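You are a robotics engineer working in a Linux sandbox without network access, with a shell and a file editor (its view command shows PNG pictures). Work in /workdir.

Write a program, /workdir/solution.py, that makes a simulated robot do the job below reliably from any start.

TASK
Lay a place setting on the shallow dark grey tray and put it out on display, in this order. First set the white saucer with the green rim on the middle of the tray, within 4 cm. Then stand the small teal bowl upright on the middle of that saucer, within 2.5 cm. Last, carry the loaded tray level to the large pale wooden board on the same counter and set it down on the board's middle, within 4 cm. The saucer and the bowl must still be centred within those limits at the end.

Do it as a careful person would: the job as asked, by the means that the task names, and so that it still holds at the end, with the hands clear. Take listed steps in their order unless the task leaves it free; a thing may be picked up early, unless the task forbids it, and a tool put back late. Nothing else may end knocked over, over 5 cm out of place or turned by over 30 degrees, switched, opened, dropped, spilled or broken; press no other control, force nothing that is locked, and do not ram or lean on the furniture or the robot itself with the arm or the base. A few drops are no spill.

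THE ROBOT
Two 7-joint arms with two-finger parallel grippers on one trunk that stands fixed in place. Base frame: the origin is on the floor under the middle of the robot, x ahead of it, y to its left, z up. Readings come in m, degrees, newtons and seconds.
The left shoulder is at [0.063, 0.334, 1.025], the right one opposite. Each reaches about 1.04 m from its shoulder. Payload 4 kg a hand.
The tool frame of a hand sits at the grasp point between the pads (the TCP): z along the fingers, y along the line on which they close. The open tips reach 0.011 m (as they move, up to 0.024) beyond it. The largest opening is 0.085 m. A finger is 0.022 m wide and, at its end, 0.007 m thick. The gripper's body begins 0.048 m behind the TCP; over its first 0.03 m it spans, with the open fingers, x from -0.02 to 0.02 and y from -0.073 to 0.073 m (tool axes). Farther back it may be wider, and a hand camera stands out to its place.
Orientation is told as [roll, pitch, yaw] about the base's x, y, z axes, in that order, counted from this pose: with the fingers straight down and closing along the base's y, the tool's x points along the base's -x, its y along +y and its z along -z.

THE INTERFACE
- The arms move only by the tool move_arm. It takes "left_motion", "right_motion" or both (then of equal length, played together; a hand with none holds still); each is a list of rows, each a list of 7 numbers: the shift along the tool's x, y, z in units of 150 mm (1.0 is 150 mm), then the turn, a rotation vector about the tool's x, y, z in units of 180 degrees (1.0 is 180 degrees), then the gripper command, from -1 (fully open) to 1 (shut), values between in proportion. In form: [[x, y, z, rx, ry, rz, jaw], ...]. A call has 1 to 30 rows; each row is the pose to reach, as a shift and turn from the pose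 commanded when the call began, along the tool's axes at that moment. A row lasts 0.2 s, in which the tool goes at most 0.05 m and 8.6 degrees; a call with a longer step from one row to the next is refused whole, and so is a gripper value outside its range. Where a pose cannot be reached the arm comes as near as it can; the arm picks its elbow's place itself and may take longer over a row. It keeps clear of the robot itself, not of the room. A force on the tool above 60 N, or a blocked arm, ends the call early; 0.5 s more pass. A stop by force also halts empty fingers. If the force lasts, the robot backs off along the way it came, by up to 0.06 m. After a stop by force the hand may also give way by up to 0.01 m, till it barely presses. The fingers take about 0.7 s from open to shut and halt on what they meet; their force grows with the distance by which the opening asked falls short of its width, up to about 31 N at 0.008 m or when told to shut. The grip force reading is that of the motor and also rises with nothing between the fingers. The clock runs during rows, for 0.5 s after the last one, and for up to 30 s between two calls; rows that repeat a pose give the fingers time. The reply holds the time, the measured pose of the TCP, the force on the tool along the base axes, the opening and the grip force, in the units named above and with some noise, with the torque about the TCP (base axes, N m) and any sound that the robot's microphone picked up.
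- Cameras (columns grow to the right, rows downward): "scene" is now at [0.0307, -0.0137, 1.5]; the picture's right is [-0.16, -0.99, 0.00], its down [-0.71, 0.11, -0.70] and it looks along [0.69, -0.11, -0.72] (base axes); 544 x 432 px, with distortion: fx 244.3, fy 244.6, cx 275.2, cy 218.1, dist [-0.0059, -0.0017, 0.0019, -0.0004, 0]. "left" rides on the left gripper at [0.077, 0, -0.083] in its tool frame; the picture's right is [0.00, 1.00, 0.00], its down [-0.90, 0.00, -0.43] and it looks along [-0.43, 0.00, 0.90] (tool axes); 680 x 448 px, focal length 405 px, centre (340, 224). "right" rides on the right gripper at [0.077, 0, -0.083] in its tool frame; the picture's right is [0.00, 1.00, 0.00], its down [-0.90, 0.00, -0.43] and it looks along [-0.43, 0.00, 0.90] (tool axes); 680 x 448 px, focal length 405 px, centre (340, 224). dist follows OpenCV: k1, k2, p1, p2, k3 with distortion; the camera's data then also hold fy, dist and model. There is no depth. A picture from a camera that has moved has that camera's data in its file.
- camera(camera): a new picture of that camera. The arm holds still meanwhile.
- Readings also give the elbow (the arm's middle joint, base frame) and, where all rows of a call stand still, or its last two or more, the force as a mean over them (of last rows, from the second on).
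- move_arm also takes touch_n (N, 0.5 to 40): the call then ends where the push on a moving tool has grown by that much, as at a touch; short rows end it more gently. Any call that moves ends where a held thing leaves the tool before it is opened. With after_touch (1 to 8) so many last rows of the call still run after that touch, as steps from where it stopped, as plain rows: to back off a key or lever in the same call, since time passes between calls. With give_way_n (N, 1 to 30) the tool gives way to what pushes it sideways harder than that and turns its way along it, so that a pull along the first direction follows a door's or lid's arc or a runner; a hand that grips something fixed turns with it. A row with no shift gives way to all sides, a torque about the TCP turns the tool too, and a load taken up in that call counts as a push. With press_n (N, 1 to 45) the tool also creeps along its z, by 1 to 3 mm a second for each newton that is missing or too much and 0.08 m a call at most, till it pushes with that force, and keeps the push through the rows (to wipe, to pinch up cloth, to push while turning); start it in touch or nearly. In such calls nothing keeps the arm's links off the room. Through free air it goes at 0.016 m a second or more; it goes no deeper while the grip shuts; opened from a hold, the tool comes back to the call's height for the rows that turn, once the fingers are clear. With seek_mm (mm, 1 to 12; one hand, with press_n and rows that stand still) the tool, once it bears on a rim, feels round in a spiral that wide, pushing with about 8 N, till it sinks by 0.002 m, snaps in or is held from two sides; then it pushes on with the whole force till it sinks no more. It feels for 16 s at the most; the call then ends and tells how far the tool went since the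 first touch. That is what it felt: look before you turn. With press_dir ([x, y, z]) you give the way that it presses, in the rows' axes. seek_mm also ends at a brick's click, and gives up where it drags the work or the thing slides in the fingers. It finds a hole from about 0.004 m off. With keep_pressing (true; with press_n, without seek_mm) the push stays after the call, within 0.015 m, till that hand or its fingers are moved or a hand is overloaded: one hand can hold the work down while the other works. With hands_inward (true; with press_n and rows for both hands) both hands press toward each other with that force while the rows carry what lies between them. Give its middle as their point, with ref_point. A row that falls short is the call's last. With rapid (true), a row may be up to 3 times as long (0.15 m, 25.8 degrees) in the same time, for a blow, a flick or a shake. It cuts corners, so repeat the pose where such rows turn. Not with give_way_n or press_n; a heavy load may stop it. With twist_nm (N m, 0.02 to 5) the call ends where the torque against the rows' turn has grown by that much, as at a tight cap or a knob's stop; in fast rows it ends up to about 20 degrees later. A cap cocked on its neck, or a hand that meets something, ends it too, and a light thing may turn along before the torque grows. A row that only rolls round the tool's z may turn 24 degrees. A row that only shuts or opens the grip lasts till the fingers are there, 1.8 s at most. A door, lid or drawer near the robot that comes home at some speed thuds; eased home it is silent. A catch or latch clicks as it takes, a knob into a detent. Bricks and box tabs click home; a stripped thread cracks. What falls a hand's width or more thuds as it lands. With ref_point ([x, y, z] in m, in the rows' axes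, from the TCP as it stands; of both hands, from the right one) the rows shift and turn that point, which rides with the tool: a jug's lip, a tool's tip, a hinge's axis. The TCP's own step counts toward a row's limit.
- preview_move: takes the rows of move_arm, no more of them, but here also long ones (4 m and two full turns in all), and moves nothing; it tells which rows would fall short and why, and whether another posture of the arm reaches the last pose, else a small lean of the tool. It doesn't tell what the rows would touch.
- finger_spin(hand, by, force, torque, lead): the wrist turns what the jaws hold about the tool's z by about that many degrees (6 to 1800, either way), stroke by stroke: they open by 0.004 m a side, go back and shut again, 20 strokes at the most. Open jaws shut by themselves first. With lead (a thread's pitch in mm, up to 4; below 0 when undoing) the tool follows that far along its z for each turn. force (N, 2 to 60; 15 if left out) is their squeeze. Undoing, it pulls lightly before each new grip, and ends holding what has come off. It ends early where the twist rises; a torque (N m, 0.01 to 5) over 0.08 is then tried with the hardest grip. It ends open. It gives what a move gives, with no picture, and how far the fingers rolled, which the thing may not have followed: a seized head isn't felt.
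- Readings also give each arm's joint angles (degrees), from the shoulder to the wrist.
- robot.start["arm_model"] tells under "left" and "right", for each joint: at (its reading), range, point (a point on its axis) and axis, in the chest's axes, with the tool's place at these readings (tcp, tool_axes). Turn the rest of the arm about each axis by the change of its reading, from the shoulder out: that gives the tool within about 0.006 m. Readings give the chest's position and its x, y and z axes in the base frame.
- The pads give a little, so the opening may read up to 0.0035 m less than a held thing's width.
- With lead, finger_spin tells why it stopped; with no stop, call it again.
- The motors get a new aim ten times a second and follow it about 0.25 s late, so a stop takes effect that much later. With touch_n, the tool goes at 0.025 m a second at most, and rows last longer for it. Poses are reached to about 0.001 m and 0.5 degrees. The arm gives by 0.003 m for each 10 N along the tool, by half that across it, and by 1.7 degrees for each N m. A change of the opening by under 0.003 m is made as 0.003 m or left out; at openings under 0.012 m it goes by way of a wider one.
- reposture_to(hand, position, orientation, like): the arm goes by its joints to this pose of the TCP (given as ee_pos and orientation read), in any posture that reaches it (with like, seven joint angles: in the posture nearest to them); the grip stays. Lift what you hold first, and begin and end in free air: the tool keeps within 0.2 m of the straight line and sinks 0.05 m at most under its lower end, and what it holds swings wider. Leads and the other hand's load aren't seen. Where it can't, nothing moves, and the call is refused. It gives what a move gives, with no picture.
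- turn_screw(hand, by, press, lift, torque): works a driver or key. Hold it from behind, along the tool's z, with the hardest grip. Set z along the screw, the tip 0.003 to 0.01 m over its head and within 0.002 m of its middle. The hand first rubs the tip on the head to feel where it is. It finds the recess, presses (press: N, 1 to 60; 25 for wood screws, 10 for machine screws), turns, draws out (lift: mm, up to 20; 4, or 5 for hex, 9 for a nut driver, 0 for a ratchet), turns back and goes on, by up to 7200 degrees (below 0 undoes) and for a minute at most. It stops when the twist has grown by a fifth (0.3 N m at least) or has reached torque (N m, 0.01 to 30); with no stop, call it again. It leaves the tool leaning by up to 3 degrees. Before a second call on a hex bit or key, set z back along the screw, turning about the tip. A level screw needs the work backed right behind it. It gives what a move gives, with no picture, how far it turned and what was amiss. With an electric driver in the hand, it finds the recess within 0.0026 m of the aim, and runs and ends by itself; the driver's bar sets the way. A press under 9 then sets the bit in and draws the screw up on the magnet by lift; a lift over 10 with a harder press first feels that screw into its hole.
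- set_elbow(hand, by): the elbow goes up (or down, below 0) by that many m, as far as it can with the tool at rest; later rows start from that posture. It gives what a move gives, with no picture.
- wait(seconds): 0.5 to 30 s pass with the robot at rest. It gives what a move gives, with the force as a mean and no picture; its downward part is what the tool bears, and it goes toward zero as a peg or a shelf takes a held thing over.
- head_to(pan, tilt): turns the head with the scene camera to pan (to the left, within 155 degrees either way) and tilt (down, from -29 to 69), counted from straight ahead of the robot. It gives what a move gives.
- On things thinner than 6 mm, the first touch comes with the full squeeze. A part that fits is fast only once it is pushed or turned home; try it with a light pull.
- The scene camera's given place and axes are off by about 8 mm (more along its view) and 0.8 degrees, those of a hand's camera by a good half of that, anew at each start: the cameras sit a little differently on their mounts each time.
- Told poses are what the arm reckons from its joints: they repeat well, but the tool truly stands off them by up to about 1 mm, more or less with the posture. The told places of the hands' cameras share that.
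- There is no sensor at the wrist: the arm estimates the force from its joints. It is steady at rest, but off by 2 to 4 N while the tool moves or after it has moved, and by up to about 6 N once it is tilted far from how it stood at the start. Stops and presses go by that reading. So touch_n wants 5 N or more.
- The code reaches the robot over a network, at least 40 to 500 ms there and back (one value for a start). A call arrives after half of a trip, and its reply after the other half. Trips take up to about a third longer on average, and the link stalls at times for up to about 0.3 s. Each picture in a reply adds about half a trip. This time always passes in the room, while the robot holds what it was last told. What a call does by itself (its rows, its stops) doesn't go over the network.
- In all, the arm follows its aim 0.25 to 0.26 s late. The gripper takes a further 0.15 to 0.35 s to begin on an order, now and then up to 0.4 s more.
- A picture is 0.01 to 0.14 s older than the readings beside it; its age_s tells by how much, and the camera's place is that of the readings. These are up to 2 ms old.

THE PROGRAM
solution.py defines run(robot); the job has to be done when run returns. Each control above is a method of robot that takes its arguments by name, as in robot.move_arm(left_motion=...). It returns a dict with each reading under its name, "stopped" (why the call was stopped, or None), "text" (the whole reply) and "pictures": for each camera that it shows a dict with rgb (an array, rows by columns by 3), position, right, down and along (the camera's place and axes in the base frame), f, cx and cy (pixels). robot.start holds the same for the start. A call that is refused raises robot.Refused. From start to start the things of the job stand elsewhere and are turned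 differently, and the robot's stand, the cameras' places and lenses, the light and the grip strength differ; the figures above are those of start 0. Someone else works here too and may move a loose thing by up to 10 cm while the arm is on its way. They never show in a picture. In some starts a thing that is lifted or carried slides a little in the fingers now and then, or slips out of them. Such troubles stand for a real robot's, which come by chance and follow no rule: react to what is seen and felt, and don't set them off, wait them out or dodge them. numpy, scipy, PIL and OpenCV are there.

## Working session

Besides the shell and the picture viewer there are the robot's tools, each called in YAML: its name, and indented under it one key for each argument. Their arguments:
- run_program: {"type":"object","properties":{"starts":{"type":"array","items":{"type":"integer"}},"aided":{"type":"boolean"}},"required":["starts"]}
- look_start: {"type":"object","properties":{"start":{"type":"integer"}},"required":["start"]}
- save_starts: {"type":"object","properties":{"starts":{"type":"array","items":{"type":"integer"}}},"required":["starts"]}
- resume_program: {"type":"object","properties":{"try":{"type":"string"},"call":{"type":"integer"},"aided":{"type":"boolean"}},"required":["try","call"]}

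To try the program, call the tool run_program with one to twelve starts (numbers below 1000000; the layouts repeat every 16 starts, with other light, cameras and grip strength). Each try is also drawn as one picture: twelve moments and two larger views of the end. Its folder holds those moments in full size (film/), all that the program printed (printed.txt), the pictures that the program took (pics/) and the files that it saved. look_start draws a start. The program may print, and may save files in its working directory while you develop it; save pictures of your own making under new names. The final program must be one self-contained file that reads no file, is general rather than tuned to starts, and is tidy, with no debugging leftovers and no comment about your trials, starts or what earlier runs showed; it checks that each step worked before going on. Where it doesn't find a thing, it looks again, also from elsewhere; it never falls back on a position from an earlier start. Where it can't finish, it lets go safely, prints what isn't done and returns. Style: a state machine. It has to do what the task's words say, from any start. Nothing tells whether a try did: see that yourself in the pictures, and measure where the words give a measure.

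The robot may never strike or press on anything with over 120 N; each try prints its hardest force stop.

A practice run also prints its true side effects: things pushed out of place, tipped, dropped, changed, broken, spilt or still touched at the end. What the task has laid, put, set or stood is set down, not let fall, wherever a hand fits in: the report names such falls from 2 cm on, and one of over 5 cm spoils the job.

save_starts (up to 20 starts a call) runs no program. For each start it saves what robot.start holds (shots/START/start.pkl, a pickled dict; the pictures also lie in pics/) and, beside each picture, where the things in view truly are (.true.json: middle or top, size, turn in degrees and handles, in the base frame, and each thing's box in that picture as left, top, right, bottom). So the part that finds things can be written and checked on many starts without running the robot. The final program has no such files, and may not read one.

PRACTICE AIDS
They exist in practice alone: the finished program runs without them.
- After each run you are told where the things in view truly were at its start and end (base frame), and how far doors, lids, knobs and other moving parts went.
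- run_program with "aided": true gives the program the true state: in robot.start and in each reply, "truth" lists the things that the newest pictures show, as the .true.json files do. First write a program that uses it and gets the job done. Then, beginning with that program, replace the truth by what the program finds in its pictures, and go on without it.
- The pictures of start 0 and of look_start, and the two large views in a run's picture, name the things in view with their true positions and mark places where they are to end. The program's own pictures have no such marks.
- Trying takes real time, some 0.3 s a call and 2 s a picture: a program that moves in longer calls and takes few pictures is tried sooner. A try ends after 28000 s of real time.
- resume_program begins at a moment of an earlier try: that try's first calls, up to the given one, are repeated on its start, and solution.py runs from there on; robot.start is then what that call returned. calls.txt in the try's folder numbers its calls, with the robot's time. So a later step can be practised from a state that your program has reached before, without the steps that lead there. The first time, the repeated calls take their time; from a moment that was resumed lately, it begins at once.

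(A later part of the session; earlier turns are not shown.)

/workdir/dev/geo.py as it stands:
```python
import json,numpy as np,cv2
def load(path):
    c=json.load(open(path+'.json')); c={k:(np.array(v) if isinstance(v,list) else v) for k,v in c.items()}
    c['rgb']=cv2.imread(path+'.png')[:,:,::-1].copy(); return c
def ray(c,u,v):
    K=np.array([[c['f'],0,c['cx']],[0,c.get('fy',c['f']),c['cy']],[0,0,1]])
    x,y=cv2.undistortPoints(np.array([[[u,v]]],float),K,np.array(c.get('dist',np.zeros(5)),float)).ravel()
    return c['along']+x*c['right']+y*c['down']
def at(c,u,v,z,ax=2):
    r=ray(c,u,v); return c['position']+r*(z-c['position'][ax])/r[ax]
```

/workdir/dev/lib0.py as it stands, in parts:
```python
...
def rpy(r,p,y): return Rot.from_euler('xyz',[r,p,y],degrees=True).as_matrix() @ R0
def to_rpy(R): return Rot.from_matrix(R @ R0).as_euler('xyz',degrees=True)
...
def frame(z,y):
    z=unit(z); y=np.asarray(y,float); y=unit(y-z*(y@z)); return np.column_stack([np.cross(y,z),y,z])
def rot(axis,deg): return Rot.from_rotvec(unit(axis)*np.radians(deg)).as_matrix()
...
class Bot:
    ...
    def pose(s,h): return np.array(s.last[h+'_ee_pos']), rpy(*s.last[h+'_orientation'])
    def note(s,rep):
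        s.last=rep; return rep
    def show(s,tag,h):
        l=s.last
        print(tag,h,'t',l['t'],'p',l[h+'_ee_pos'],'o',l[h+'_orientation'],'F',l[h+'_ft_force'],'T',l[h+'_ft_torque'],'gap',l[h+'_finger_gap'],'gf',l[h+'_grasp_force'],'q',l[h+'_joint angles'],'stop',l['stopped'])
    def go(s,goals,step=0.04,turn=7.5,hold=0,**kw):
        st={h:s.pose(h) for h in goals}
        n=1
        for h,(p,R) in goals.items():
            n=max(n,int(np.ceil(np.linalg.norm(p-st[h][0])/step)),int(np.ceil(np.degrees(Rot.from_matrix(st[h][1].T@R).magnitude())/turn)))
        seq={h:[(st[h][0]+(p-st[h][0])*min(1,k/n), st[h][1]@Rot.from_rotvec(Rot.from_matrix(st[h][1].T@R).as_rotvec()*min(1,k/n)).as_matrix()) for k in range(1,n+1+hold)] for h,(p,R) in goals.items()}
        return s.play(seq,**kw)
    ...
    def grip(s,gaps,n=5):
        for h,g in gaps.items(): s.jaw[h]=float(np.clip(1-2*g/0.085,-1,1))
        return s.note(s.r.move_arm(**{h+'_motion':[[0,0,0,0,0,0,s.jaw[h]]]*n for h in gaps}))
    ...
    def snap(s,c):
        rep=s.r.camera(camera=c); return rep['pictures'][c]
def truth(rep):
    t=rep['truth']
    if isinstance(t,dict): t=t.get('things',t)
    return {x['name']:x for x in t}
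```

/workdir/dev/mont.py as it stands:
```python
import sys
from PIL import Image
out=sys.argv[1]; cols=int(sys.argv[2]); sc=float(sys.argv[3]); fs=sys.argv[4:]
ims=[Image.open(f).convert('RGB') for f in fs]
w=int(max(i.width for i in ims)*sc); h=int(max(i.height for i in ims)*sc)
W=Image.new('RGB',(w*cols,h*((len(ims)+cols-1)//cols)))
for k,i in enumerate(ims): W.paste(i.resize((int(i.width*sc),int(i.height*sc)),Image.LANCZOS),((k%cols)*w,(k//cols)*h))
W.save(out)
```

View /workdir/pics/a.png

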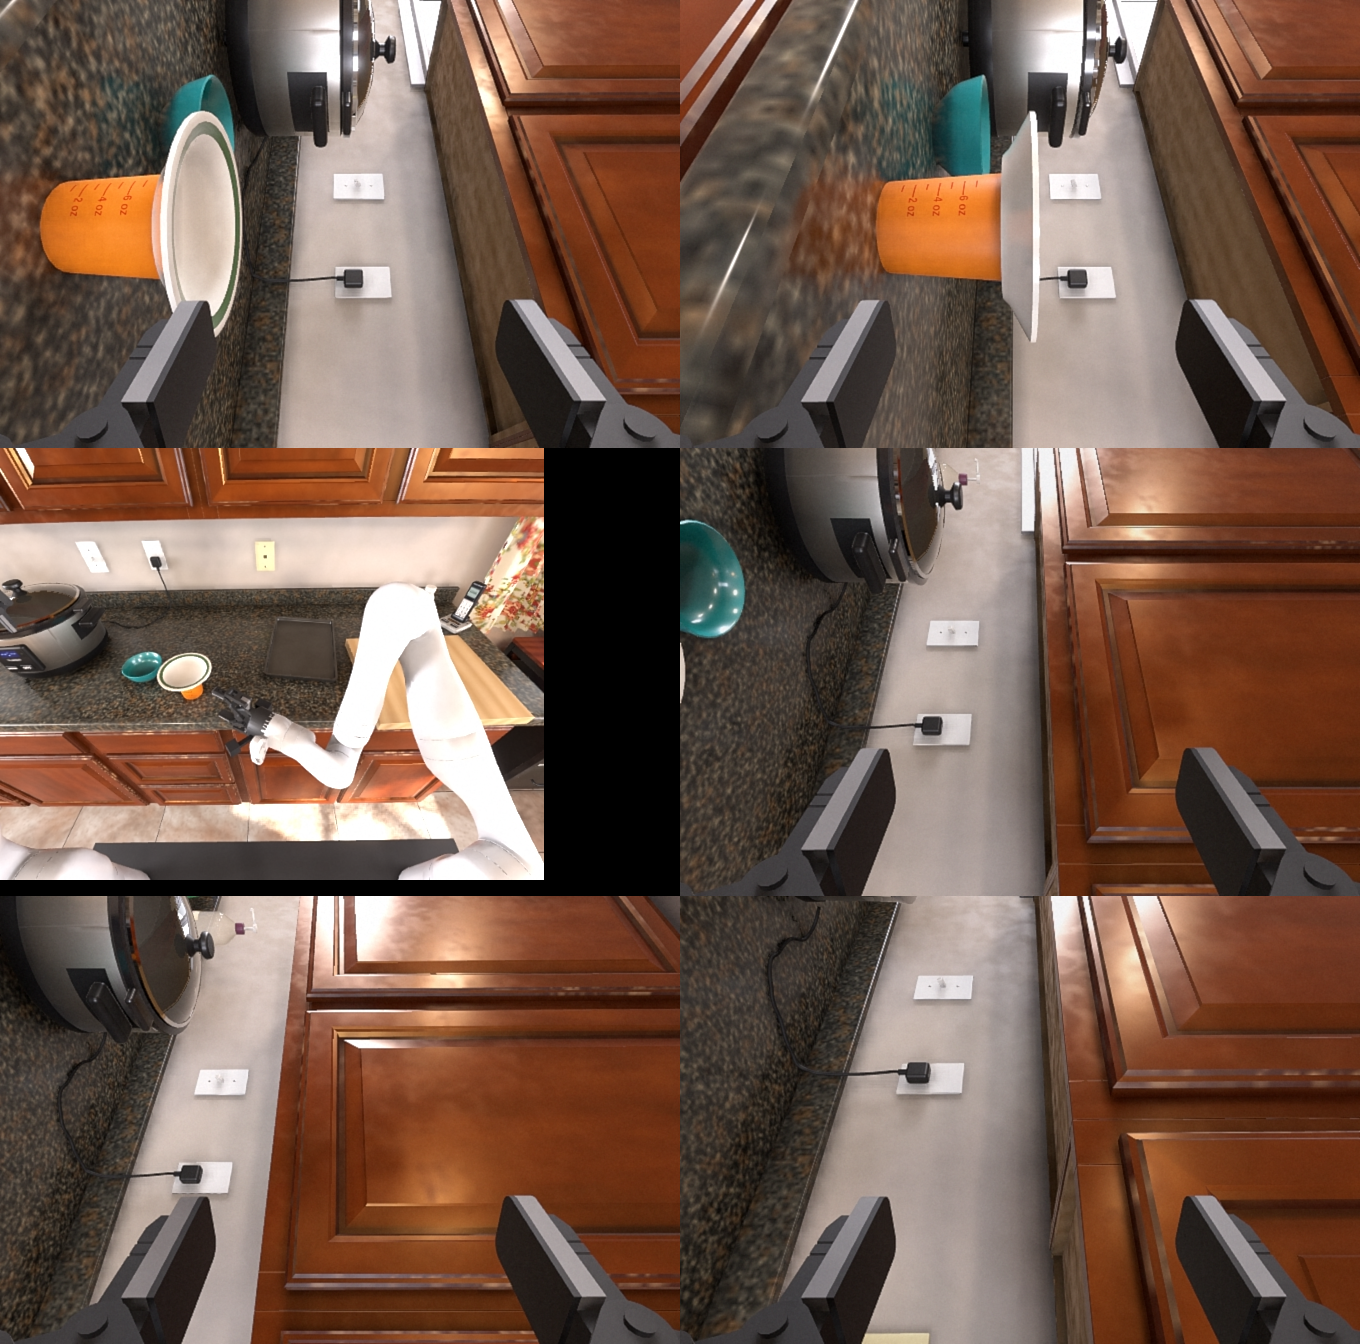

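```bash
cd /workdir/dev; python3 - <<'EOF'
from geo import *
import matplotlib; matplotlib.use('Agg')
import matplotlib.pyplot as plt
c=load('../runs/003_start0/pics/007_right')
def proj(c,P):
    d=P-c['position']; z=d@c['along']; return np.stack([c['cx']+c['f']*(d@c['right'])/z,c['cy']+c['f']*(d@c['down'])/z],-1)
fig,ax=plt.subplots(2,1,figsize=(14,9))
for a,(C,r,z0,z1) in zip(ax,[(np.array([0.52,0.25,0]),0.085,0.975,1.02),(np.array([0.594,0.418,0]),0.085,0.905,0.975)]):
    d=C-c['position']; d[2]=0; d/=np.linalg.norm(d); s=np.array([d[1],-d[0],0])
    U,Z=np.meshgrid(np.linspace(-r,r,1400),np.linspace(z1,z0,500))
    P=C+U[...,None]*s+Z[...,None]*np.array([0,0,1]); uv=proj(c,P).astype(np.float32)
    a.imshow(cv2.remap(c['rgb'],uv[...,0],uv[...,1],cv2.INTER_CUBIC),extent=[-r,r,z0,z1]); a.grid(alpha=.3)
plt.tight_layout(); plt.savefig('../pics/a.png')
# cabinet edge
c1=load('../runs/003_start0/pics/005_right'); c2=load('../runs/003_start0/pics/012_right'); c3=load('../runs/003_start0/pics/015_right'); c4=load('../runs/003_start0/pics/010_right')
for x in (0.70,0.72,0.74,0.76):
    print(x,[at(cc,u,v,x,0)[2].round(3) for cc,u,v in [(c1,573,300),(c2,267,300),(c3,393,300),(c4,372,300)]])
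EOF
```

```text
Traceback (most recent call last):
  File "<stdin>", line 2, in <module>
ModuleNotFoundError: No module named 'matplotlib'
```

View /workdir/pics/a.png

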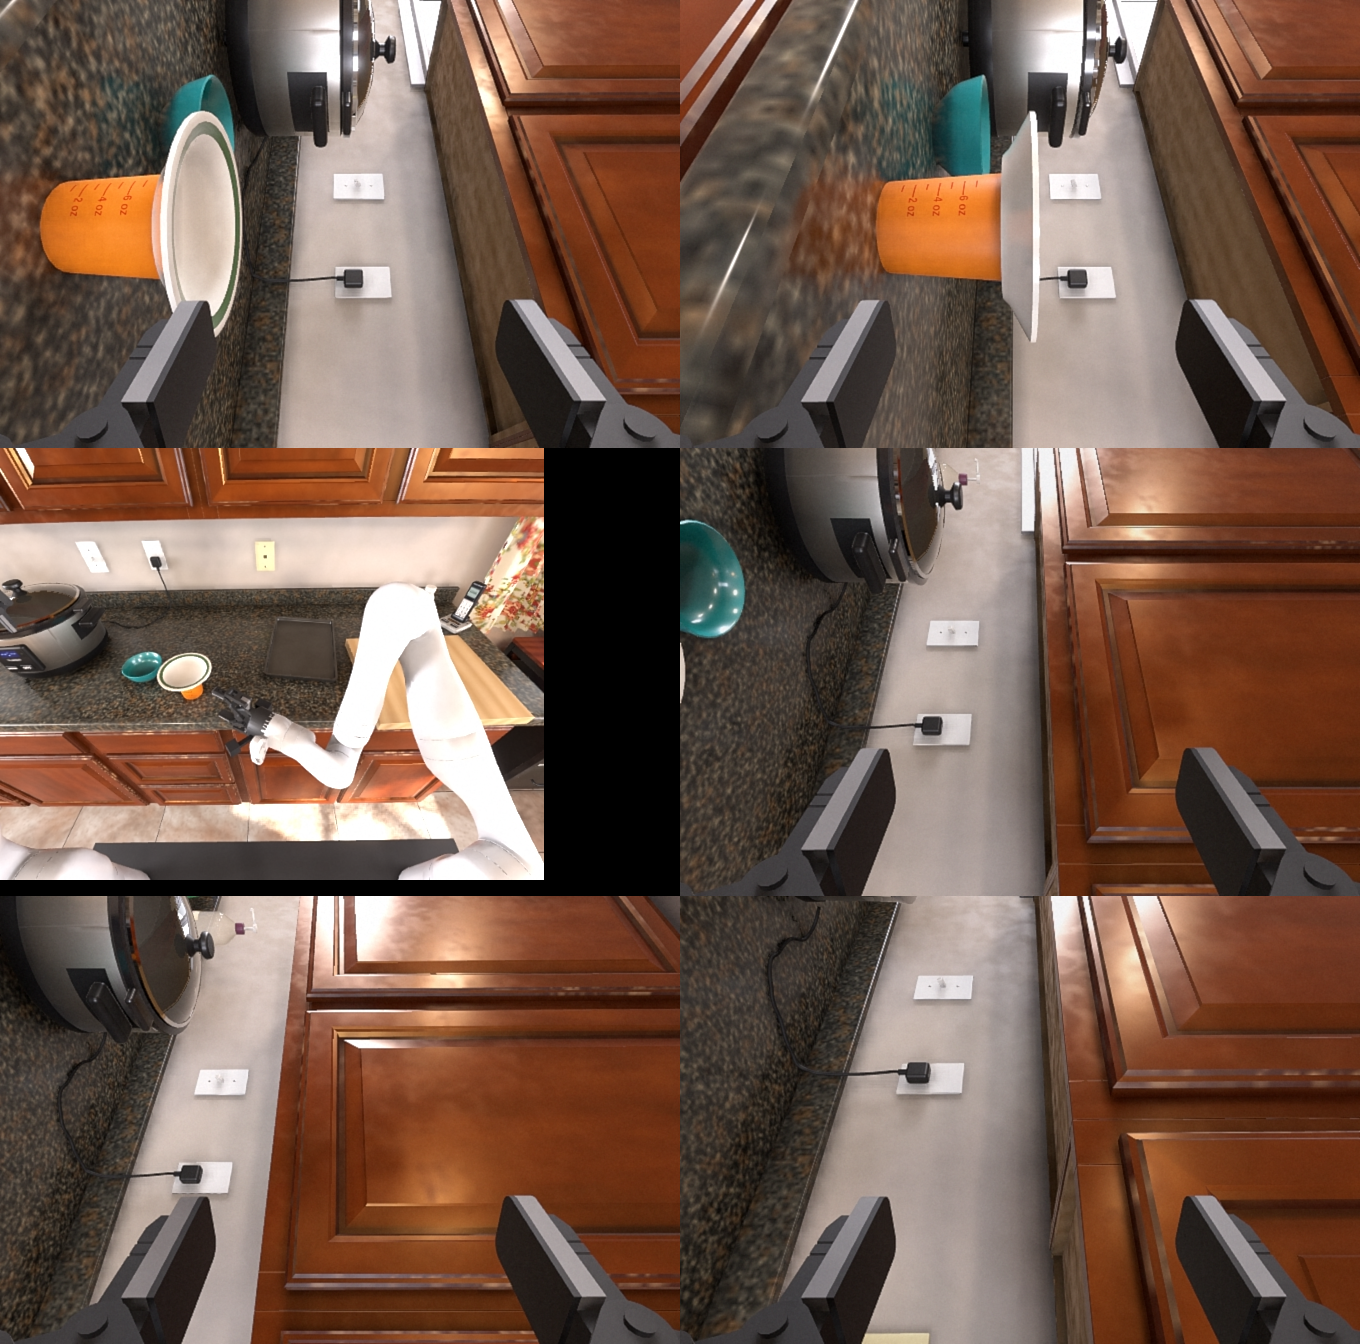

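```bash
cd /workdir/dev; python3 - <<'EOF'
from geo import *
c=load('../runs/003_start0/pics/007_right')
def proj(c,P):
    d=P-c['position']; z=d@c['along']; return np.stack([c['cx']+c['f']*(d@c['right'])/z,c['cy']+c['f']*(d@c['down'])/z],-1)
out=[]
for (C,r,z0,z1) in [(np.array([0.52,0.25,0]),0.09,0.98,1.02),(np.array([0.594,0.418,0]),0.09,0.91,0.97)]:
    d=C-c['position']; d[2]=0; d/=np.linalg.norm(d); s=np.array([d[1],-d[0],0])
    U,Z=np.meshgrid(np.linspace(-r,r,1080),np.linspace(z1,z0,int(round((z1-z0)*6000))))
    P=C+U[...,None]*s+Z[...,None]*np.array([0,0,1]); uv=proj(c,P).astype(np.float32)
    im=cv2.remap(c['rgb'],uv[...,0],uv[...,1],cv2.INTER_CUBIC); im[::60,::3]=(255,0,0); im[::3,::60]=(255,0,0); out.append(im)
cv2.imwrite('../pics/a.png',np.vstack(out)[:,:,::-1])
c1=load('../runs/003_start0/pics/005_right'); c2=load('../runs/003_start0/pics/012_right'); c3=load('../runs/003_start0/pics/015_right'); c4=load('../runs/003_start0/pics/010_right')
for x in (0.70,0.72,0.74,0.76):
    print(x,[at(cc,u,v,x,0)[2].round(3) for cc,u,v in [(c1,540,300),(c2,267,300),(c3,393,300),(c4,372,300)]])
EOF
```

```text
0.7 [np.float64(1.313), np.float64(1.35), np.float64(1.329), np.float64(1.336)]
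0.72 [np.float64(1.323), np.float64(1.346), np.float64(1.332), np.float64(1.337)]
0.74 [np.float64(1.334), np.float64(1.342), np.float64(1.335), np.float64(1.339)]
0.76 [np.float64(1.344), np.float64(1.338), np.float64(1.338), np.float64(1.341)]
```

View /workdir/pics/a.png

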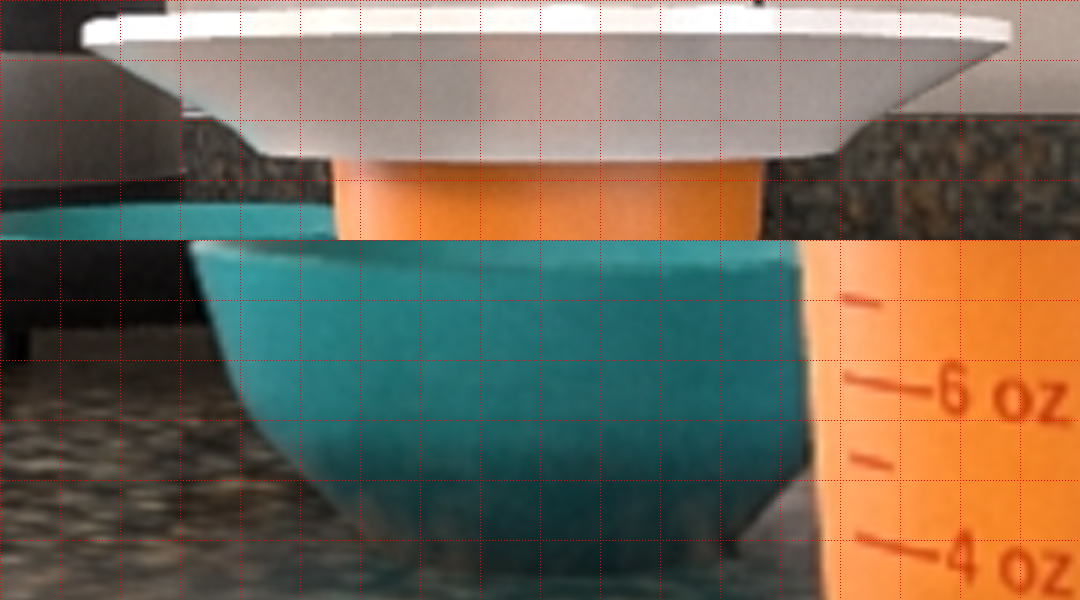

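```bash
cd /workdir/dev && cat >> lib0.py <<'EOF'
UP=np.array([0,0,1.0])
def hdir(a): return np.array([np.cos(np.radians(a)),np.sin(np.radians(a)),0])
def dip_frame(az,dip,side):
    d=hdir(az); t=np.radians(dip); z=d*np.cos(t)-UP*np.sin(t); n=d*np.sin(t)+UP*np.cos(t)
    return frame(z,side*n)
def tr(b,*names):
    t=truth(b.last)
    for n in names:
        x=t.get(n); print('     ',n,None if x is None else (x['centre'],x['yaw'],x['tilt'],x['foot_top_z']))
EOF
cat > t3.py <<'EOF'
def run(robot):
    b=Bot(robot); T=truth(robot.start)
    S=np.array(T['saucer']['centre']); S[2]=0.989
    C=np.array(T['cookie sheet']['centre']); C[2]=0.917
    b.go({'left':(np.array([0.36,0.50,1.25]),rpy(0,0,60)),'right':(np.array([0.36,-0.1,1.25]),rpy(0,0,-45))})
    b.note(robot.head_to(pan=0,tilt=45))
    az=60; R=dip_frame(az,30,1); print(R)
    edge=S-hdir(az)*0.0765+UP*0.0185
    p=edge-R[:,2]*0.004
    b.jaw['right']=0.2
    b.go({'right':(p-R[:,2]*0.08+UP*0.05,R)}); b.show('pre','right')
    b.go({'right':(p-R[:,2]*0.05,R)}); b.snap('right')
    b.go({'right':(p,R)},step=0.01,hold=2); b.show('at','right'); tr(b,'saucer','scoop cup'); b.snap('right')
    b.grip({'right':0.012}); b.show('12','right'); tr(b,'saucer','scoop cup')
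    b.grip({'right':0}); b.show('shut','right'); tr(b,'saucer','scoop cup'); b.snap('right')
    b.go({'right':(p+UP*0.04,R)},step=0.01,hold=3); b.show('lift','right'); tr(b,'saucer','scoop cup'); b.snap('right')
    b.note(robot.wait(seconds=5)); b.show('wait','right'); tr(b,'saucer','scoop cup')
    az2=10; R2=dip_frame(az2,50,1)
    Q=R2@R.T
    foot=C+hdir(az2)*0.048
    p2=foot+Q@(p-(S+hdir(az)*0.048))
    b.go({'right':(p+UP*0.04-hdir(az)*0.15,R)},step=0.02)
    b.go({'right':(p2+UP*0.05,R2)},step=0.02,turn=4,hold=2); b.show('over','right'); tr(b,'saucer','cookie sheet'); b.snap('right'); b.snap('scene')
    for dz in (0.02,0.01,0.005,0.0,-0.003):
        b.go({'right':(p2+UP*dz,R2)},step=0.005,hold=2); b.show(f'dz{dz}','right'); tr(b,'saucer')
    b.grip({'right':0.018}); b.show('loose','right'); tr(b,'saucer'); b.snap('right')
    for dz in (-0.01,-0.015,-0.02,-0.024,-0.028):
        b.go({'right':(p2+UP*dz,R2)},step=0.005,hold=2); b.show(f'dz{dz}','right'); tr(b,'saucer')
    b.snap('right'); b.snap('scene')
    q,_=b.pose('right')
    b.go({'right':(q-R2[:,2]*0.06,R2)},step=0.008,hold=2); b.show('out','right'); tr(b,'saucer','cookie sheet'); b.snap('right')
EOF
cat lib0.py t3.py > ../solution.py
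```

```text
(no output)
```

run_program:
  starts: [0]
  aided: true

```text
start 0: the program ran to its end; ended at 50 s after 33 calls; force stops 0; side effects: none; picture: runs/004_start0/film.png
truly, at the start (base frame, m): saucer middle [0.52, 0.25, 0.999], turned -90.0 degrees; cookie sheet middle [0.724, -0.108, 0.924], turned -98.0 degrees; dip bowl middle [0.594, 0.418, 0.94], turned 37.0 degrees; spare shelf board middle [0.564, -0.486, 0.929], turned 2.0 degrees; scoop cup middle [0.52, 0.25, 0.952], turned -90.0 degrees
truly, at the end (base frame, m): saucer middle [0.735, -0.11, 0.928], turned -145.0 degrees; cookie sheet middle [0.724, -0.108, 0.924], turned -98.0 degrees; dip bowl middle [0.594, 0.418, 0.94], turned 37.0 degrees; spare shelf board middle [0.564, -0.486, 0.929], turned 2.0 degrees; end cabinet drawer middle [0.616, -0.306, 0.757], slid to 0.0 (shut 0.0, open 0.41); scoop cup middle [0.52, 0.25, 0.952], turned -90.0 degrees; slow cooker off button middle [0.555, 0.734, 0.998], slid to -0.0 (shut 0.0, open 0.002); slow cooker mode button middle [0.553, 0.778, 0.998], slid to -0.0 (shut 0.0, open 0.002)
truly, parts that move: cutlery stack top drawer slides from 0 (shut) to 410 (open) mm: 0 at the start, 0 to 0 on the way, 0 at the end; end cabinet drawer slides from 0 (shut) to 410 (open) mm: 0 at the start, 0 to 0 on the way, 0 at the end; slow cooker off button slides from 0 (shut) to 2 (open) mm: -0 at the start, -0 to -0 on the way, -0 at the end; slow cooker mode button slides from 0 (shut) to 2 (open) mm: -0 at the start, -0 to -0 on the way, -0 at the end
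, -0.67, -0.22] gap 0.0044 gf 27.7 q [46.3, 27.6, 32.8, 101.0, -25.7, 15.9, 100.2] stop None
      saucer ([0.727, -0.111, 0.946], -141.0, 23, [0.896, 0.996])
dz0.0 right t 36.9 p [0.6589, -0.1193, 0.9807] o [40.1, -0.3, -80.0] F [-3.6, 1.4, 6.0] T [-0.35, -0.79, -0.09] gap 0.0056 gf 29.6 q [46.3, 28.3, 32.9, 100.7, -25.4, 16.4, 100.0] stop None
      saucer ([0.727, -0.111, 0.943], -142.0, 19, [0.899, 0.987])
dz-0.003 right t 38.1 p [0.6611, -0.1197, 0.9761] o [39.8, 0.3, -79.9] F [-1.4, 1.7, 3.9] T [-0.3, -0.89, -0.1] gap 0.0064 gf 29.9 q [44.4, 28.6, 31.0, 100.6, -26.2, 16.1, 101.0] stop None
      saucer ([0.731, -0.111, 0.941], -142.0, 16, [0.902, 0.98])
loose right t 40.5 p [0.6612, -0.1199, 0.9757] o [40.0, 0.3, -79.9] F [-0.8, 2.6, 0.3] T [-0.35, -0.09, -0.37] gap 0.018 gf 0.5 q [44.2, 28.5, 30.6, 100.8, -26.3, 15.6, 101.2] stop None
      saucer ([0.731, -0.111, 0.938], -143.0, 12, [0.905, 0.971])
dz-0.01 right t 42.1 p [0.659, -0.1195, 0.9671] o [38.9, 0.0, -79.9] F [-1.0, 2.4, 1.6] T [-0.41, -0.16, -0.21] gap 0.018 gf 0.6 q [44.3, 29.3, 30.7, 100.7, -26.0, 16.1, 100.8] stop None
      saucer ([0.73, -0.11, 0.934], -144.0, 8, [0.91, 0.959])
dz-0.015 right t 43.3 p [0.6594, -0.1197, 0.9644] o [39.8, -0.2, -80.3] F [-1.1, 2.3, -0.7] T [-0.34, -0.33, -0.18] gap 0.018 gf 0.1 q [44.5, 29.5, 30.5, 101.6, -26.2, 14.2, 100.6] stop None
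      saucer ([0.732, -0.111, 0.933], -144.0, 6, [0.911, 0.955])
dz-0.02 right t 44.5 p [0.6598, -0.1185, 0.9601] o [39.8, -0.1, -79.8] F [-2.0, 2.2, 0.5] T [-0.34, -0.3, -0.24] gap 0.018 gf 0.2 q [43.5, 29.7, 29.1, 101.9, -26.5, 13.4, 101.3] stop None
      saucer ([0.733, -0.11, 0.931], -144.0, 4, [0.914, 0.948])
dz-0.024 right t 45.7 p [0.6593, -0.1201, 0.9562] o [40.2, 0.1, -80.2] F [-2.2, 1.8, -0.5] T [-0.32, -0.45, -0.26] gap 0.018 gf 0.6 q [42.8, 29.8, 28.2, 102.8, -26.9, 11.7, 101.5] stop None
      saucer ([0.734, -0.11, 0.929], -144.0, 1, [0.917, 0.942])
dz-0.028 right t 47.0 p [0.6601, -0.1191, 0.9522] o [40.2, 0.1, -80.2] F [-0.8, 1.1, 0.9] T [-0.28, -0.17, -0.12] gap 0.018 gf 0.1 q [42.4, 30.2, 27.6, 102.8, -27.1, 11.1, 101.5] stop None
      saucer ([0.735, -0.11, 0.928], -145.0, 0, [0.918, 0.938])
out right t 49.9 p [0.6222, -0.1256, 0.9982] o [39.8, 0.2, -79.7] F [-1.8, 1.6, 0.9] T [-0.48, -0.25, -0.2] gap 0.018 gf 0.0 q [50.9, 22.8, 36.1, 105.8, -21.5, 16.8, 96.9] stop None
      saucer ([0.735, -0.11, 0.928], -145.0, 0, [0.918, 0.938])
      cookie sheet ([0.724, -0.108, 0.924], -98.0, 0, [0.914, 0.934])
```

```bash
cd /workdir; head -22 runs/004_start0/printed.txt | cut -c1-230; cat runs/004_start0/calls.txt | tail -3; python3 dev/mont.py pics/a.png 3 0.75 $(ls runs/004_start0/pics/*.png | grep -v 000_)
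```

```text
[[-8.66025404e-01  2.50000000e-01  4.33012702e-01]
 [ 5.00000000e-01  4.33012702e-01  7.50000000e-01]
 [-2.77555756e-17  8.66025404e-01 -5.00000000e-01]]
pre right t 7.5 p [0.4444, 0.1216, 1.1002] o [60.0, -0.1, -30.1] F [-1.2, 3.7, -1.4] T [-0.23, -0.26, -0.47] gap 0.0336 gf 0.1 q [-10.1, 24.1, -68.1, 113.7, -64.0, -8.8, 175.0] stop None
at right t 10.7 p [0.4801, 0.1811, 1.0095] o [60.0, 0.0, -30.2] F [0.3, 2.7, -0.9] T [-0.14, -0.12, -0.22] gap 0.0336 gf 0.0 q [7.2, 40.3, -56.3, 110.3, -36.5, -21.8, 154.8] stop None
      saucer ([0.52, 0.25, 0.999], -90.0, 0, [0.989, 1.01])
      scoop cup ([0.52, 0.25, 0.952], -90.0, 0, [0.914, 0.989])
12 right t 12.9 p [0.48, 0.1805, 1.0102] o [60.1, 0.0, -29.7] F [0.4, 3.3, 0.6] T [-0.24, -0.25, -0.34] gap 0.012 gf 0.8 q [6.7, 40.4, -56.6, 110.2, -35.9, -21.3, 154.9] stop None
      saucer ([0.52, 0.249, 0.999], -90.0, 0, [0.989, 1.01])
      scoop cup ([0.52, 0.25, 0.952], -90.0, 0, [0.914, 0.989])
shut right t 15.0 p [0.4808, 0.1809, 1.0129] o [61.1, -0.5, -29.7] F [1.3, 2.3, 3.6] T [0.4, -0.62, -0.27] gap 0.0052 gf 28.8 q [6.2, 41.1, -57.7, 110.7, -34.4, -23.0, 154.6] stop None
      saucer ([0.522, 0.247, 1.0], -92.0, 1, [0.987, 1.013])
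      scoop cup ([0.52, 0.249, 0.952], -90.0, 1, [0.914, 0.991])
lift right t 17.1 p [0.4806, 0.1806, 1.0464] o [59.0, 0.6, -30.1] F [0.3, 2.6, -3.4] T [-0.17, -0.15, -0.24] gap 0.004 gf 27.9 q [11.3, 31.3, -47.2, 106.8, -38.0, -10.4, 149.2] stop None
      saucer ([0.521, 0.245, 1.025], -93.0, 8, [1.0, 1.049])
      scoop cup ([0.52, 0.25, 0.952], -90.0, 0, [0.914, 0.989])
wait right t 22.9 p [0.4806, 0.1806, 1.0462] o [59.0, 0.6, -30.1] F [0.4, 3.9, -3.5] T [-0.18, -0.09, -0.3] gap 0.004 gf 27.6 q [11.3, 31.3, -47.2, 106.8, -38.0, -10.4, 149.2] stop None
      saucer ([0.521, 0.245, 1.024], -93.0, 8, [0.999, 1.049])
      scoop cup ([0.52, 0.25, 0.952], -90.0, 0, [0.914, 0.989])
over right t 29.7 p [0.6605, -0.1188, 1.0311] o [40.2, 0.0, -79.8] F [-1.7, 2.2, -0.3] T [-0.47, -0.12, -0.24] gap 0.004 gf 27.7 q [50.2, 25.4, 39.0, 96.0, -23.0, 24.8, 97.9] stop None
      saucer ([0.725, -0.111, 0.986], -140.0, 26, [0.93, 1.041])
      cookie sheet ([0.724, -0.108, 0.924], -98.0, 0, [0.914, 0.934])
31 47.2 s camera
32 49.9 s move_arm
33 50.0 s camera
```

View /workdir/pics/a.png

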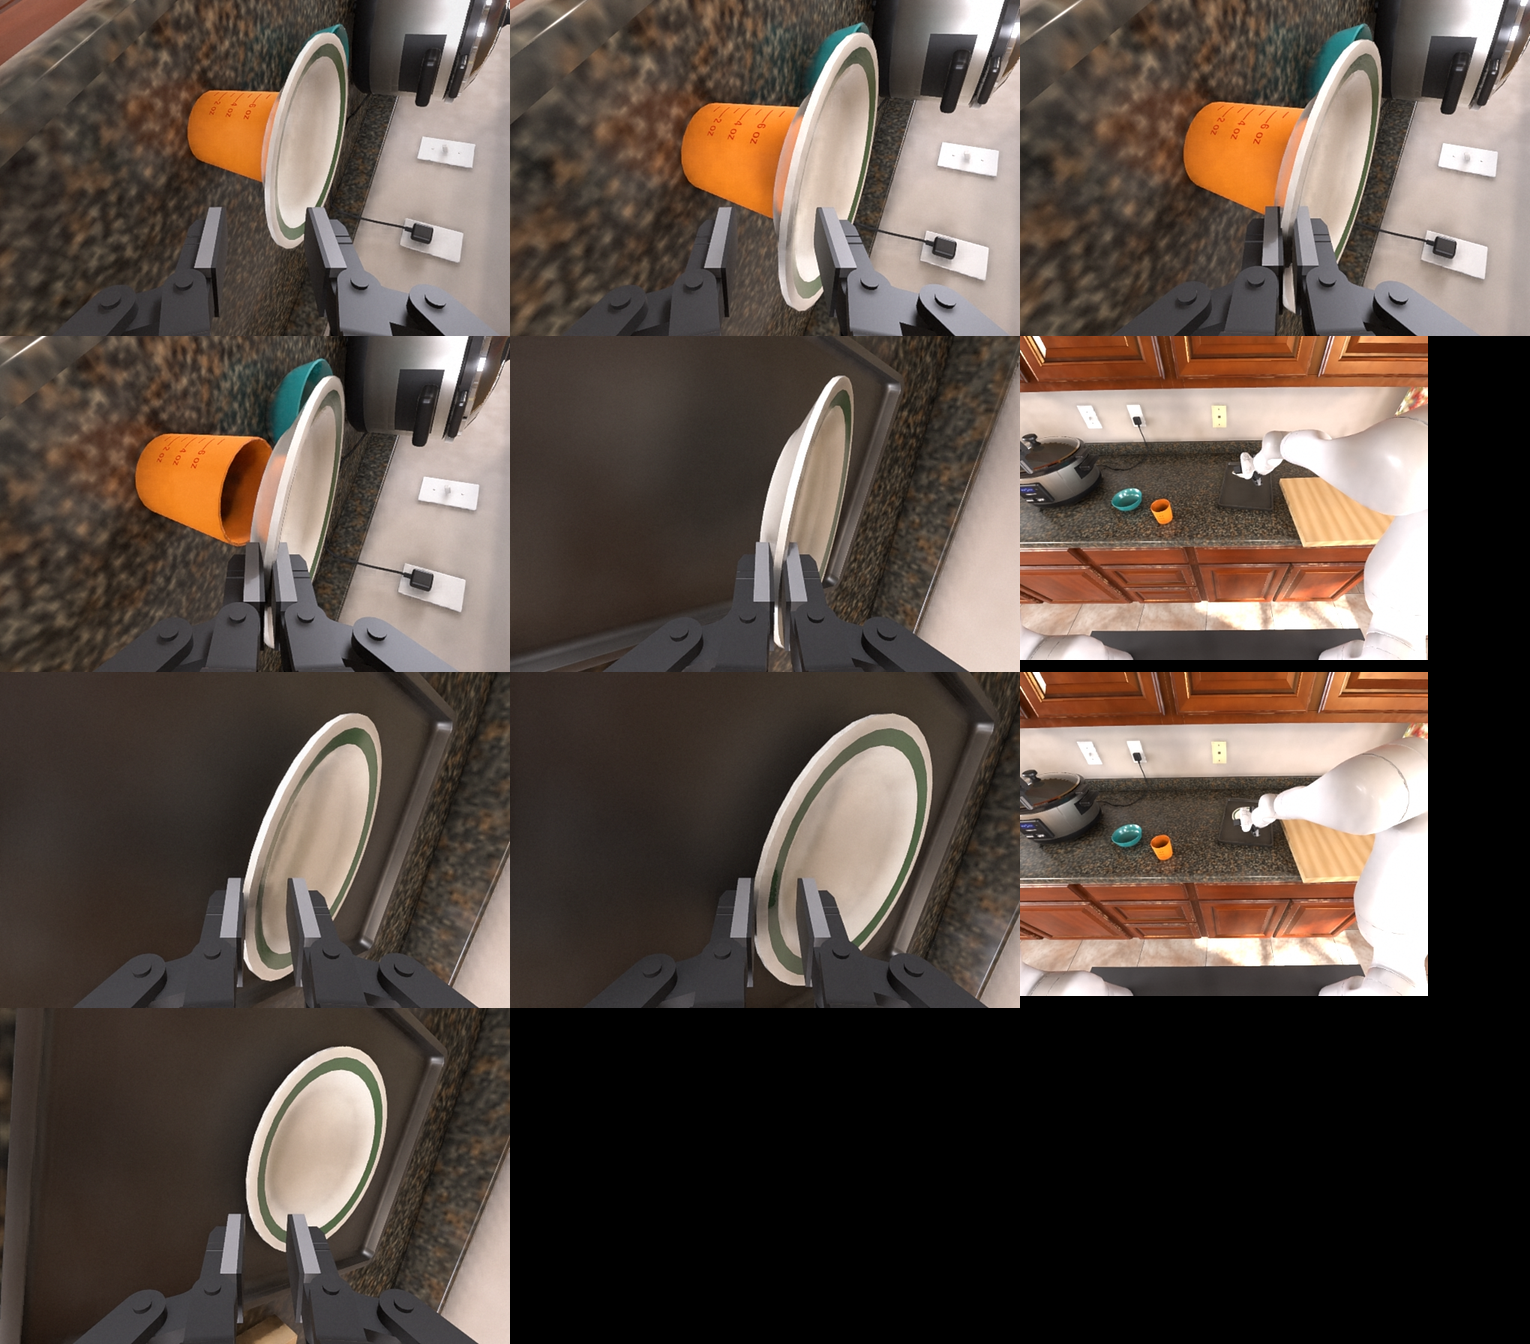

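```bash
cd /workdir/dev && cat >> lib0.py <<'EOF'
def wall_frame(az,out,lean,side):
    """az: direction from the wall to the middle; out: outward tilt; lean: about the closing axis"""
    R=dip_frame(az,90-out,side); n=R[:,1]*side
    return rot(n,lean)@R
EOF
cat > t4.py <<'EOF'
def run(robot):
    b=Bot(robot); b.note(robot.wait(seconds=0.5)); b.jaw['right']=0.5
    B=np.array([0.594,0.418,0.914]); S=np.array([0.735,-0.11,0.922]); C=np.array([0.724,-0.108,0.914]); yaw=-98
    p,R=b.pose('right')
    b.go({'right':(np.array([0.5,-0.3,1.15]),R)}); b.go({'right':(np.array([0.5,-0.4,1.15]),rpy(0,-20,-150))}); b.show('park','right')
    az=-80; R=wall_frame(az,18,-25,1); print(R, to_rpy(R))
    n=R[:,1]; down=dip_frame(az,72,1)[:,2]
    edge=B-hdir(az)*0.057+UP*0.051
    p=edge+down*0.010-R[:,2]*0.010
    b.jaw['left']=0.1
    b.go({'left':(p-R[:,2]*0.08+UP*0.03,R)}); b.show('pre','left'); b.snap('left')
    b.go({'left':(p-R[:,2]*0.04,R)})
    b.go({'left':(p,R)},step=0.01,hold=2); b.show('at','left'); tr(b,'dip bowl'); b.snap('left')
    b.grip({'left':0}); b.show('shut','left'); tr(b,'dip bowl')
    b.go({'left':(p+UP*0.04,R)},step=0.01,hold=3); b.show('lift','left'); tr(b,'dip bowl'); b.snap('left')
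    b.go({'left':(p+UP*0.1,R)},step=0.02)
    Q=rot(UP,-25); R2=Q@R; p2=S+Q@(p-B)
    b.go({'left':(p2+UP*0.05,R2)},step=0.02,hold=2); b.show('over','left'); tr(b,'dip bowl'); b.snap('left')
    b.go({'left':(p2-UP*0.01,R2)},step=0.004,touch_n=6); b.show('touch','left'); print(p2); tr(b,'dip bowl','saucer')
    b.grip({'left':0.025}); b.show('open','left'); tr(b,'dip bowl','saucer'); b.snap('left')
    q,_=b.pose('left')
    b.go({'left':(q-R2[:,2]*0.07,R2)},step=0.015,hold=2); b.show('out','left'); tr(b,'dip bowl','saucer'); b.snap('left')
    # tray
    azl=yaw-90+90  # filled below
    u=hdir(yaw)  # short axis, pointing right
    G={}
    for h,s in (('left',1),('right',-1)):
        az=yaw if s>0 else yaw+180
        R=wall_frame(az,0,-40*s,s); print(h,R[:,2],R[:,0])
        G[h]=(C-hdir(az)*0.111+UP*0.0305,R)
        b.jaw[h]=0.25
    b.go({h:(p+UP*0.1-R[:,2]*0.05,R) for h,(p,R) in G.items()})
    for h in G: b.show('pre',h); b.snap(h)
    b.go({h:(p+UP*0.03,R) for h,(p,R) in G.items()})
    b.go(G,step=0.005,hold=2)
    for h in G: b.show('at',h); b.snap(h)
    b.grip({'left':0,'right':0})
    for h in G: b.show('shut',h); b.snap(h)
    tr(b,'cookie sheet')
    b.go({h:(p+UP*0.045,R) for h,(p,R) in G.items()},step=0.005,hold=2)
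    for h in G: b.show('lift',h); b.snap(h)
    tr(b,'cookie sheet','saucer','dip bowl')
    b.note(robot.wait(seconds=5)); b.snap('scene'); tr(b,'cookie sheet','saucer','dip bowl')
EOF
cat lib0.py t4.py > ../solution.py; python3 -c "
from lib0 import *
np.set_printoptions(precision=2,suppress=True)
for side in (1,-1):
  for l in (25,-25):
    R=wall_frame(-80,18,l,side); print(side,l,R[:,2],R[:,0],to_rpy(R))
for s in (1,-1):
    az=-98 if s>0 else 82
    R=wall_frame(az,0,-40*s,s); print(R[:,2],R[:,0],to_rpy(R))
"
```

```text
1 25 [ 0.46 -0.2  -0.86] [0.87 0.29 0.4 ] [  19.72   23.7  -161.8 ]
1 -25 [-0.37 -0.35 -0.86] [ 0.92  0.03 -0.4 ] [  19.72  -23.7  -178.2 ]
-1 25 [ 0.46 -0.2  -0.86] [-0.87 -0.29 -0.4 ] [-19.72 -23.7   18.2 ]
-1 -25 [-0.37 -0.35 -0.86] [-0.92 -0.03  0.4 ] [-19.72  23.7    1.8 ]
[-0.64  0.09 -0.77] [ 0.76 -0.11 -0.64] [  0. -40. 172.]
[-0.64  0.09 -0.77] [ 0.76 -0.11 -0.64] [  0. -40. 172.]
```

```bash
cd /workdir/dev && sed -i 's/wall_frame(az,18,-25,1)/wall_frame(az,18,25,1)/; s/wall_frame(az,0,-40\*s,s)/wall_frame(az,0,40*s,s)/' t4.py && sed -i "s/    b.jaw\['left'\]=0.1/    b.jaw['left']=0.1; b.go({'left':(np.array([0.42,0.45,1.2]),rpy(0,10,140))})/" t4.py && cat lib0.py t4.py > ../solution.py
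```

```text
(no output)
```

resume_program:
  try: "004_start0"
  call: 33
  aided: true

```text
start 0: the program ran to its end; ended at 103 s after 35 calls; force stops 0; side effects: none; picture: runs/005_start0/film.png
truly, at the start (base frame, m): saucer middle [0.52, 0.25, 0.999], turned -90.0 degrees; cookie sheet middle [0.724, -0.108, 0.924], turned -98.0 degrees; dip bowl middle [0.594, 0.418, 0.94], turned 37.0 degrees; spare shelf board middle [0.564, -0.486, 0.929], turned 2.0 degrees; scoop cup middle [0.52, 0.25, 0.952], turned -90.0 degrees
truly, at the end (base frame, m): saucer middle [0.736, -0.107, 0.928], turned -145.0 degrees; cookie sheet middle [0.725, -0.106, 0.924], turned -99.0 degrees; dip bowl middle [0.742, -0.108, 0.952], turned 21.0 degrees; spare shelf board middle [0.564, -0.486, 0.929], turned 2.0 degrees; end cabinet drawer middle [0.616, -0.306, 0.757], slid to 0.0 (shut 0.0, open 0.41); scoop cup middle [0.52, 0.25, 0.952], turned -90.0 degrees
truly, parts that move: cutlery stack top drawer slides from 0 (shut) to 410 (open) mm: 0 at the start, 0 to 0 on the way, 0 at the end; end cabinet drawer slides from 0 (shut) to 410 (open) mm: 0 at the start, 0 to 0 on the way, 0 at the end; cutlery stack middle drawer slides from 0 (shut) to 410 (open) mm: 0 at the start, 0 to 0 on the way, 0 at the end
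, 0.7] T [0.3, 0.3, -0.24] gap 0.0248 gf 0.0 q [35.8, 46.1, 32.9, 50.3, -42.9, 65.0, 4.4] stop None
      dip bowl ([0.741, -0.113, 0.952], 23.0, 0, [0.926, 0.977])
      saucer ([0.735, -0.11, 0.928], -145.0, 0, [0.918, 0.938])
left [ 0.63653204 -0.08945874 -0.76604444] [ 0.75858935 -0.10661278  0.64278761]
right [ 0.63653204 -0.08945874 -0.76604444] [ 0.75858935 -0.10661278  0.64278761]
pre left t 87.9 p [0.7069, 0.0064, 1.0827] o [0.3, 39.9, 172.1] F [0.7, -0.9, 1.4] T [0.18, 0.53, 0.0] gap 0.032 gf 0.1 q [58.2, 38.5, 49.9, 68.7, -24.7, 45.2, -6.2] stop None
pre right t 87.9 p [0.6762, -0.2133, 1.0836] o [-0.1, 40.2, 172.1] F [-1.7, 2.1, 0.7] T [-0.38, -0.37, -0.14] gap 0.032 gf 0.1 q [56.4, 26.6, 57.2, 89.9, -18.3, 36.0, -7.0] stop None
at left t 91.9 p [0.7391, 0.0028, 0.9451] o [-0.1, 40.1, 171.9] F [2.3, 0.1, 0.8] T [0.26, 0.42, -0.14] gap 0.032 gf 0.1 q [53.2, 48.3, 42.2, 75.6, -31.6, 28.2, -1.5] stop None
at right t 91.9 p [0.7087, -0.2178, 0.9451] o [-0.3, 39.9, 171.7] F [-0.9, 2.5, 1.6] T [-0.35, -0.32, -0.12] gap 0.032 gf 0.0 q [42.7, 37.0, 40.4, 97.0, -28.0, 16.6, -0.3] stop None
shut left t 94.4 p [0.74, 0.0061, 0.9452] o [-0.3, 40.1, 172.0] F [2.6, 2.7, 0.9] T [0.32, 0.28, -0.11] gap 0.0028 gf 26.8 q [53.2, 48.3, 42.4, 75.7, -31.5, 28.3, -1.6] stop None
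shut right t 94.4 p [0.7086, -0.2198, 0.9452] o [0.0, 39.9, 171.9] F [-2.0, 0.1, 1.8] T [-0.5, -0.52, -0.11] gap 0.0032 gf 26.8 q [42.7, 37.0, 40.6, 97.1, -27.9, 16.6, -0.2] stop None
      cookie sheet ([0.724, -0.108, 0.924], -98.0, 0, [0.914, 0.934])
lift left t 96.5 p [0.7384, -0.0012, 0.9773] o [-0.1, 40.1, 171.9] F [1.5, -0.4, -0.4] T [0.2, 0.21, -0.23] gap 0.0 gf 25.2 q [54.1, 46.7, 44.2, 72.8, -29.8, 32.7, -3.3] stop stopped in row 7 (left hand): the held thing left the tool; the commanded pose is now the measured one
lift right t 96.5 p [0.7086, -0.2163, 0.9768] o [-0.4, 39.9, 171.7] F [-0.2, 1.8, 2.0] T [-0.2, -0.18, -0.11] gap 0.0 gf 25.0 q [45.8, 35.4, 45.5, 94.7, -28.3, 21.9, 0.0] stop stopped in row 7 (left hand): the held thing left the tool; the commanded pose is now the measured one
      cookie sheet ([0.725, -0.106, 0.924], -99.0, 0, [0.914, 0.934])
      saucer ([0.736, -0.107, 0.928], -145.0, 0, [0.918, 0.938])
      dip bowl ([0.742, -0.108, 0.952], 21.0, 0, [0.926, 0.977])
      cookie sheet ([0.725, -0.106, 0.924], -99.0, 0, [0.914, 0.934])
      saucer ([0.736, -0.107, 0.928], -145.0, 0, [0.918, 0.938])
      dip bowl ([0.742, -0.108, 0.952], 21.0, 0, [0.926, 0.977])
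```

```bash
cd /workdir; head -22 runs/005_start0/printed.txt | cut -c1-230; cat runs/005_start0/calls.txt | tail -18|tr '\n' ';'; python3 dev/mont.py pics/a.png 3 0.75 $(ls runs/005_start0/pics/*.png | grep -v 000_ | tail -15| head -14)
```

```text
park right t 56.3 p [0.5011, -0.3991, 1.1507] o [0.2, -20.0, -150.1] F [0.4, 0.3, 1.4] T [-0.04, -0.03, 0.16] gap 0.0208 gf 0.2 q [16.7, 35.1, 45.1, 47.9, -8.6, 117.4, 51.9] stop None
[[ 0.86986114  0.16514923  0.46483043]
 [ 0.28599087 -0.93660783 -0.20242281]
 [ 0.40193385  0.30901699 -0.86194993]] [  19.72322475   23.69912868 -161.80029246]
pre left t 61.5 p [0.5431, 0.4901, 1.063] o [19.7, 23.8, -162.0] F [1.1, -0.1, 1.0] T [0.15, 0.31, -0.12] gap 0.038 gf 0.0 q [0.8, 17.7, 45.9, 95.2, -45.0, 65.7, 45.4] stop None
at left t 64.6 p [0.5803, 0.4733, 0.9639] o [19.6, 23.9, -161.7] F [1.2, -0.1, 0.5] T [0.11, 0.21, 0.0] gap 0.038 gf 0.1 q [-0.3, 27.1, 40.8, 102.2, -57.2, 54.1, 55.8] stop None
      dip bowl ([0.594, 0.418, 0.94], 37.0, 0, [0.914, 0.965])
shut left t 67.0 p [0.5802, 0.4732, 0.9641] o [19.4, 24.0, -161.7] F [1.1, 0.1, 0.7] T [0.21, 0.27, 0.0] gap 0.0064 gf 30.2 q [-0.2, 27.1, 40.8, 102.3, -57.1, 53.9, 55.7] stop None
      dip bowl ([0.596, 0.419, 0.94], 39.0, 1, [0.913, 0.967])
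lift left t 69.2 p [0.5797, 0.4734, 1.0043] o [20.1, 23.6, -161.9] F [0.6, -0.5, -0.9] T [0.4, 0.19, -0.1] gap 0.0056 gf 29.0 q [0.5, 24.4, 42.2, 97.8, -52.2, 59.0, 49.7] stop None
      dip bowl ([0.597, 0.418, 0.98], 41.0, 2, [0.952, 1.007])
over left t 77.2 p [0.747, -0.0533, 1.021] o [19.6, 23.5, 173.3] F [1.6, -2.0, -0.5] T [0.63, 0.14, -0.16] gap 0.004 gf 27.5 q [35.0, 52.6, 34.5, 40.1, -44.8, 67.9, 0.4] stop None
      dip bowl ([0.741, -0.112, 0.995], 20.0, 2, [0.968, 1.023])
touch left t 80.8 p [0.7466, -0.0539, 0.9778] o [19.7, 23.7, 173.3] F [1.2, -0.2, 1.0] T [0.35, 0.17, -0.15] gap 0.004 gf 27.2 q [35.8, 53.1, 32.5, 47.2, -45.4, 61.1, 4.4] stop stopped in row 14 (left hand): the force on the tool 
[ 0.74559557 -0.05412807  0.97210893]
      dip bowl ([0.74, -0.113, 0.953], 21.0, 2, [0.925, 0.981])
      saucer ([0.735, -0.11, 0.928], -145.0, 0, [0.918, 0.938])
open left t 82.8 p [0.7466, -0.0539, 0.9779] o [19.7, 23.7, 173.3] F [1.1, -0.5, 0.8] T [0.27, 0.13, -0.14] gap 0.0248 gf 0.0 q [35.8, 53.1, 32.5, 47.2, -45.4, 61.0, 4.4] stop None
      dip bowl ([0.741, -0.113, 0.952], 23.0, 0, [0.926, 0.977])
      saucer ([0.735, -0.11, 0.928], -145.0, 0, [0.918, 0.938])
out left t 85.0 p [0.723, -0.0272, 1.0383] o [19.7, 23.7, 173.3] F [2.0, -1.2, 0.7] T [0.3, 0.3, -0.24] gap 0.0248 gf 0.0 q [35.8, 46.1, 32.9, 50.3, -42.9, 65.0, 4.4] stop None
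      dip bowl ([0.741, -0.113, 0.952], 23.0, 0, [0.926, 0.977])
51 82.9 s camera;52 85.0 s move_arm;53 85.1 s camera;54 87.9 s move_arm;55 88.0 s camera;56 88.2 s camera;57 89.7 s move_arm;58 91.9 s move_arm;59 92.0 s camera;60 92.1 s camera;61 94.4 s move_arm;62 94.5 s camera;63 94.7 s camera;64 96.5 s move_arm;65 96.6 s camera;66 96.8 s camera;67 102.5 s wait;68 102.6 s camera;
```

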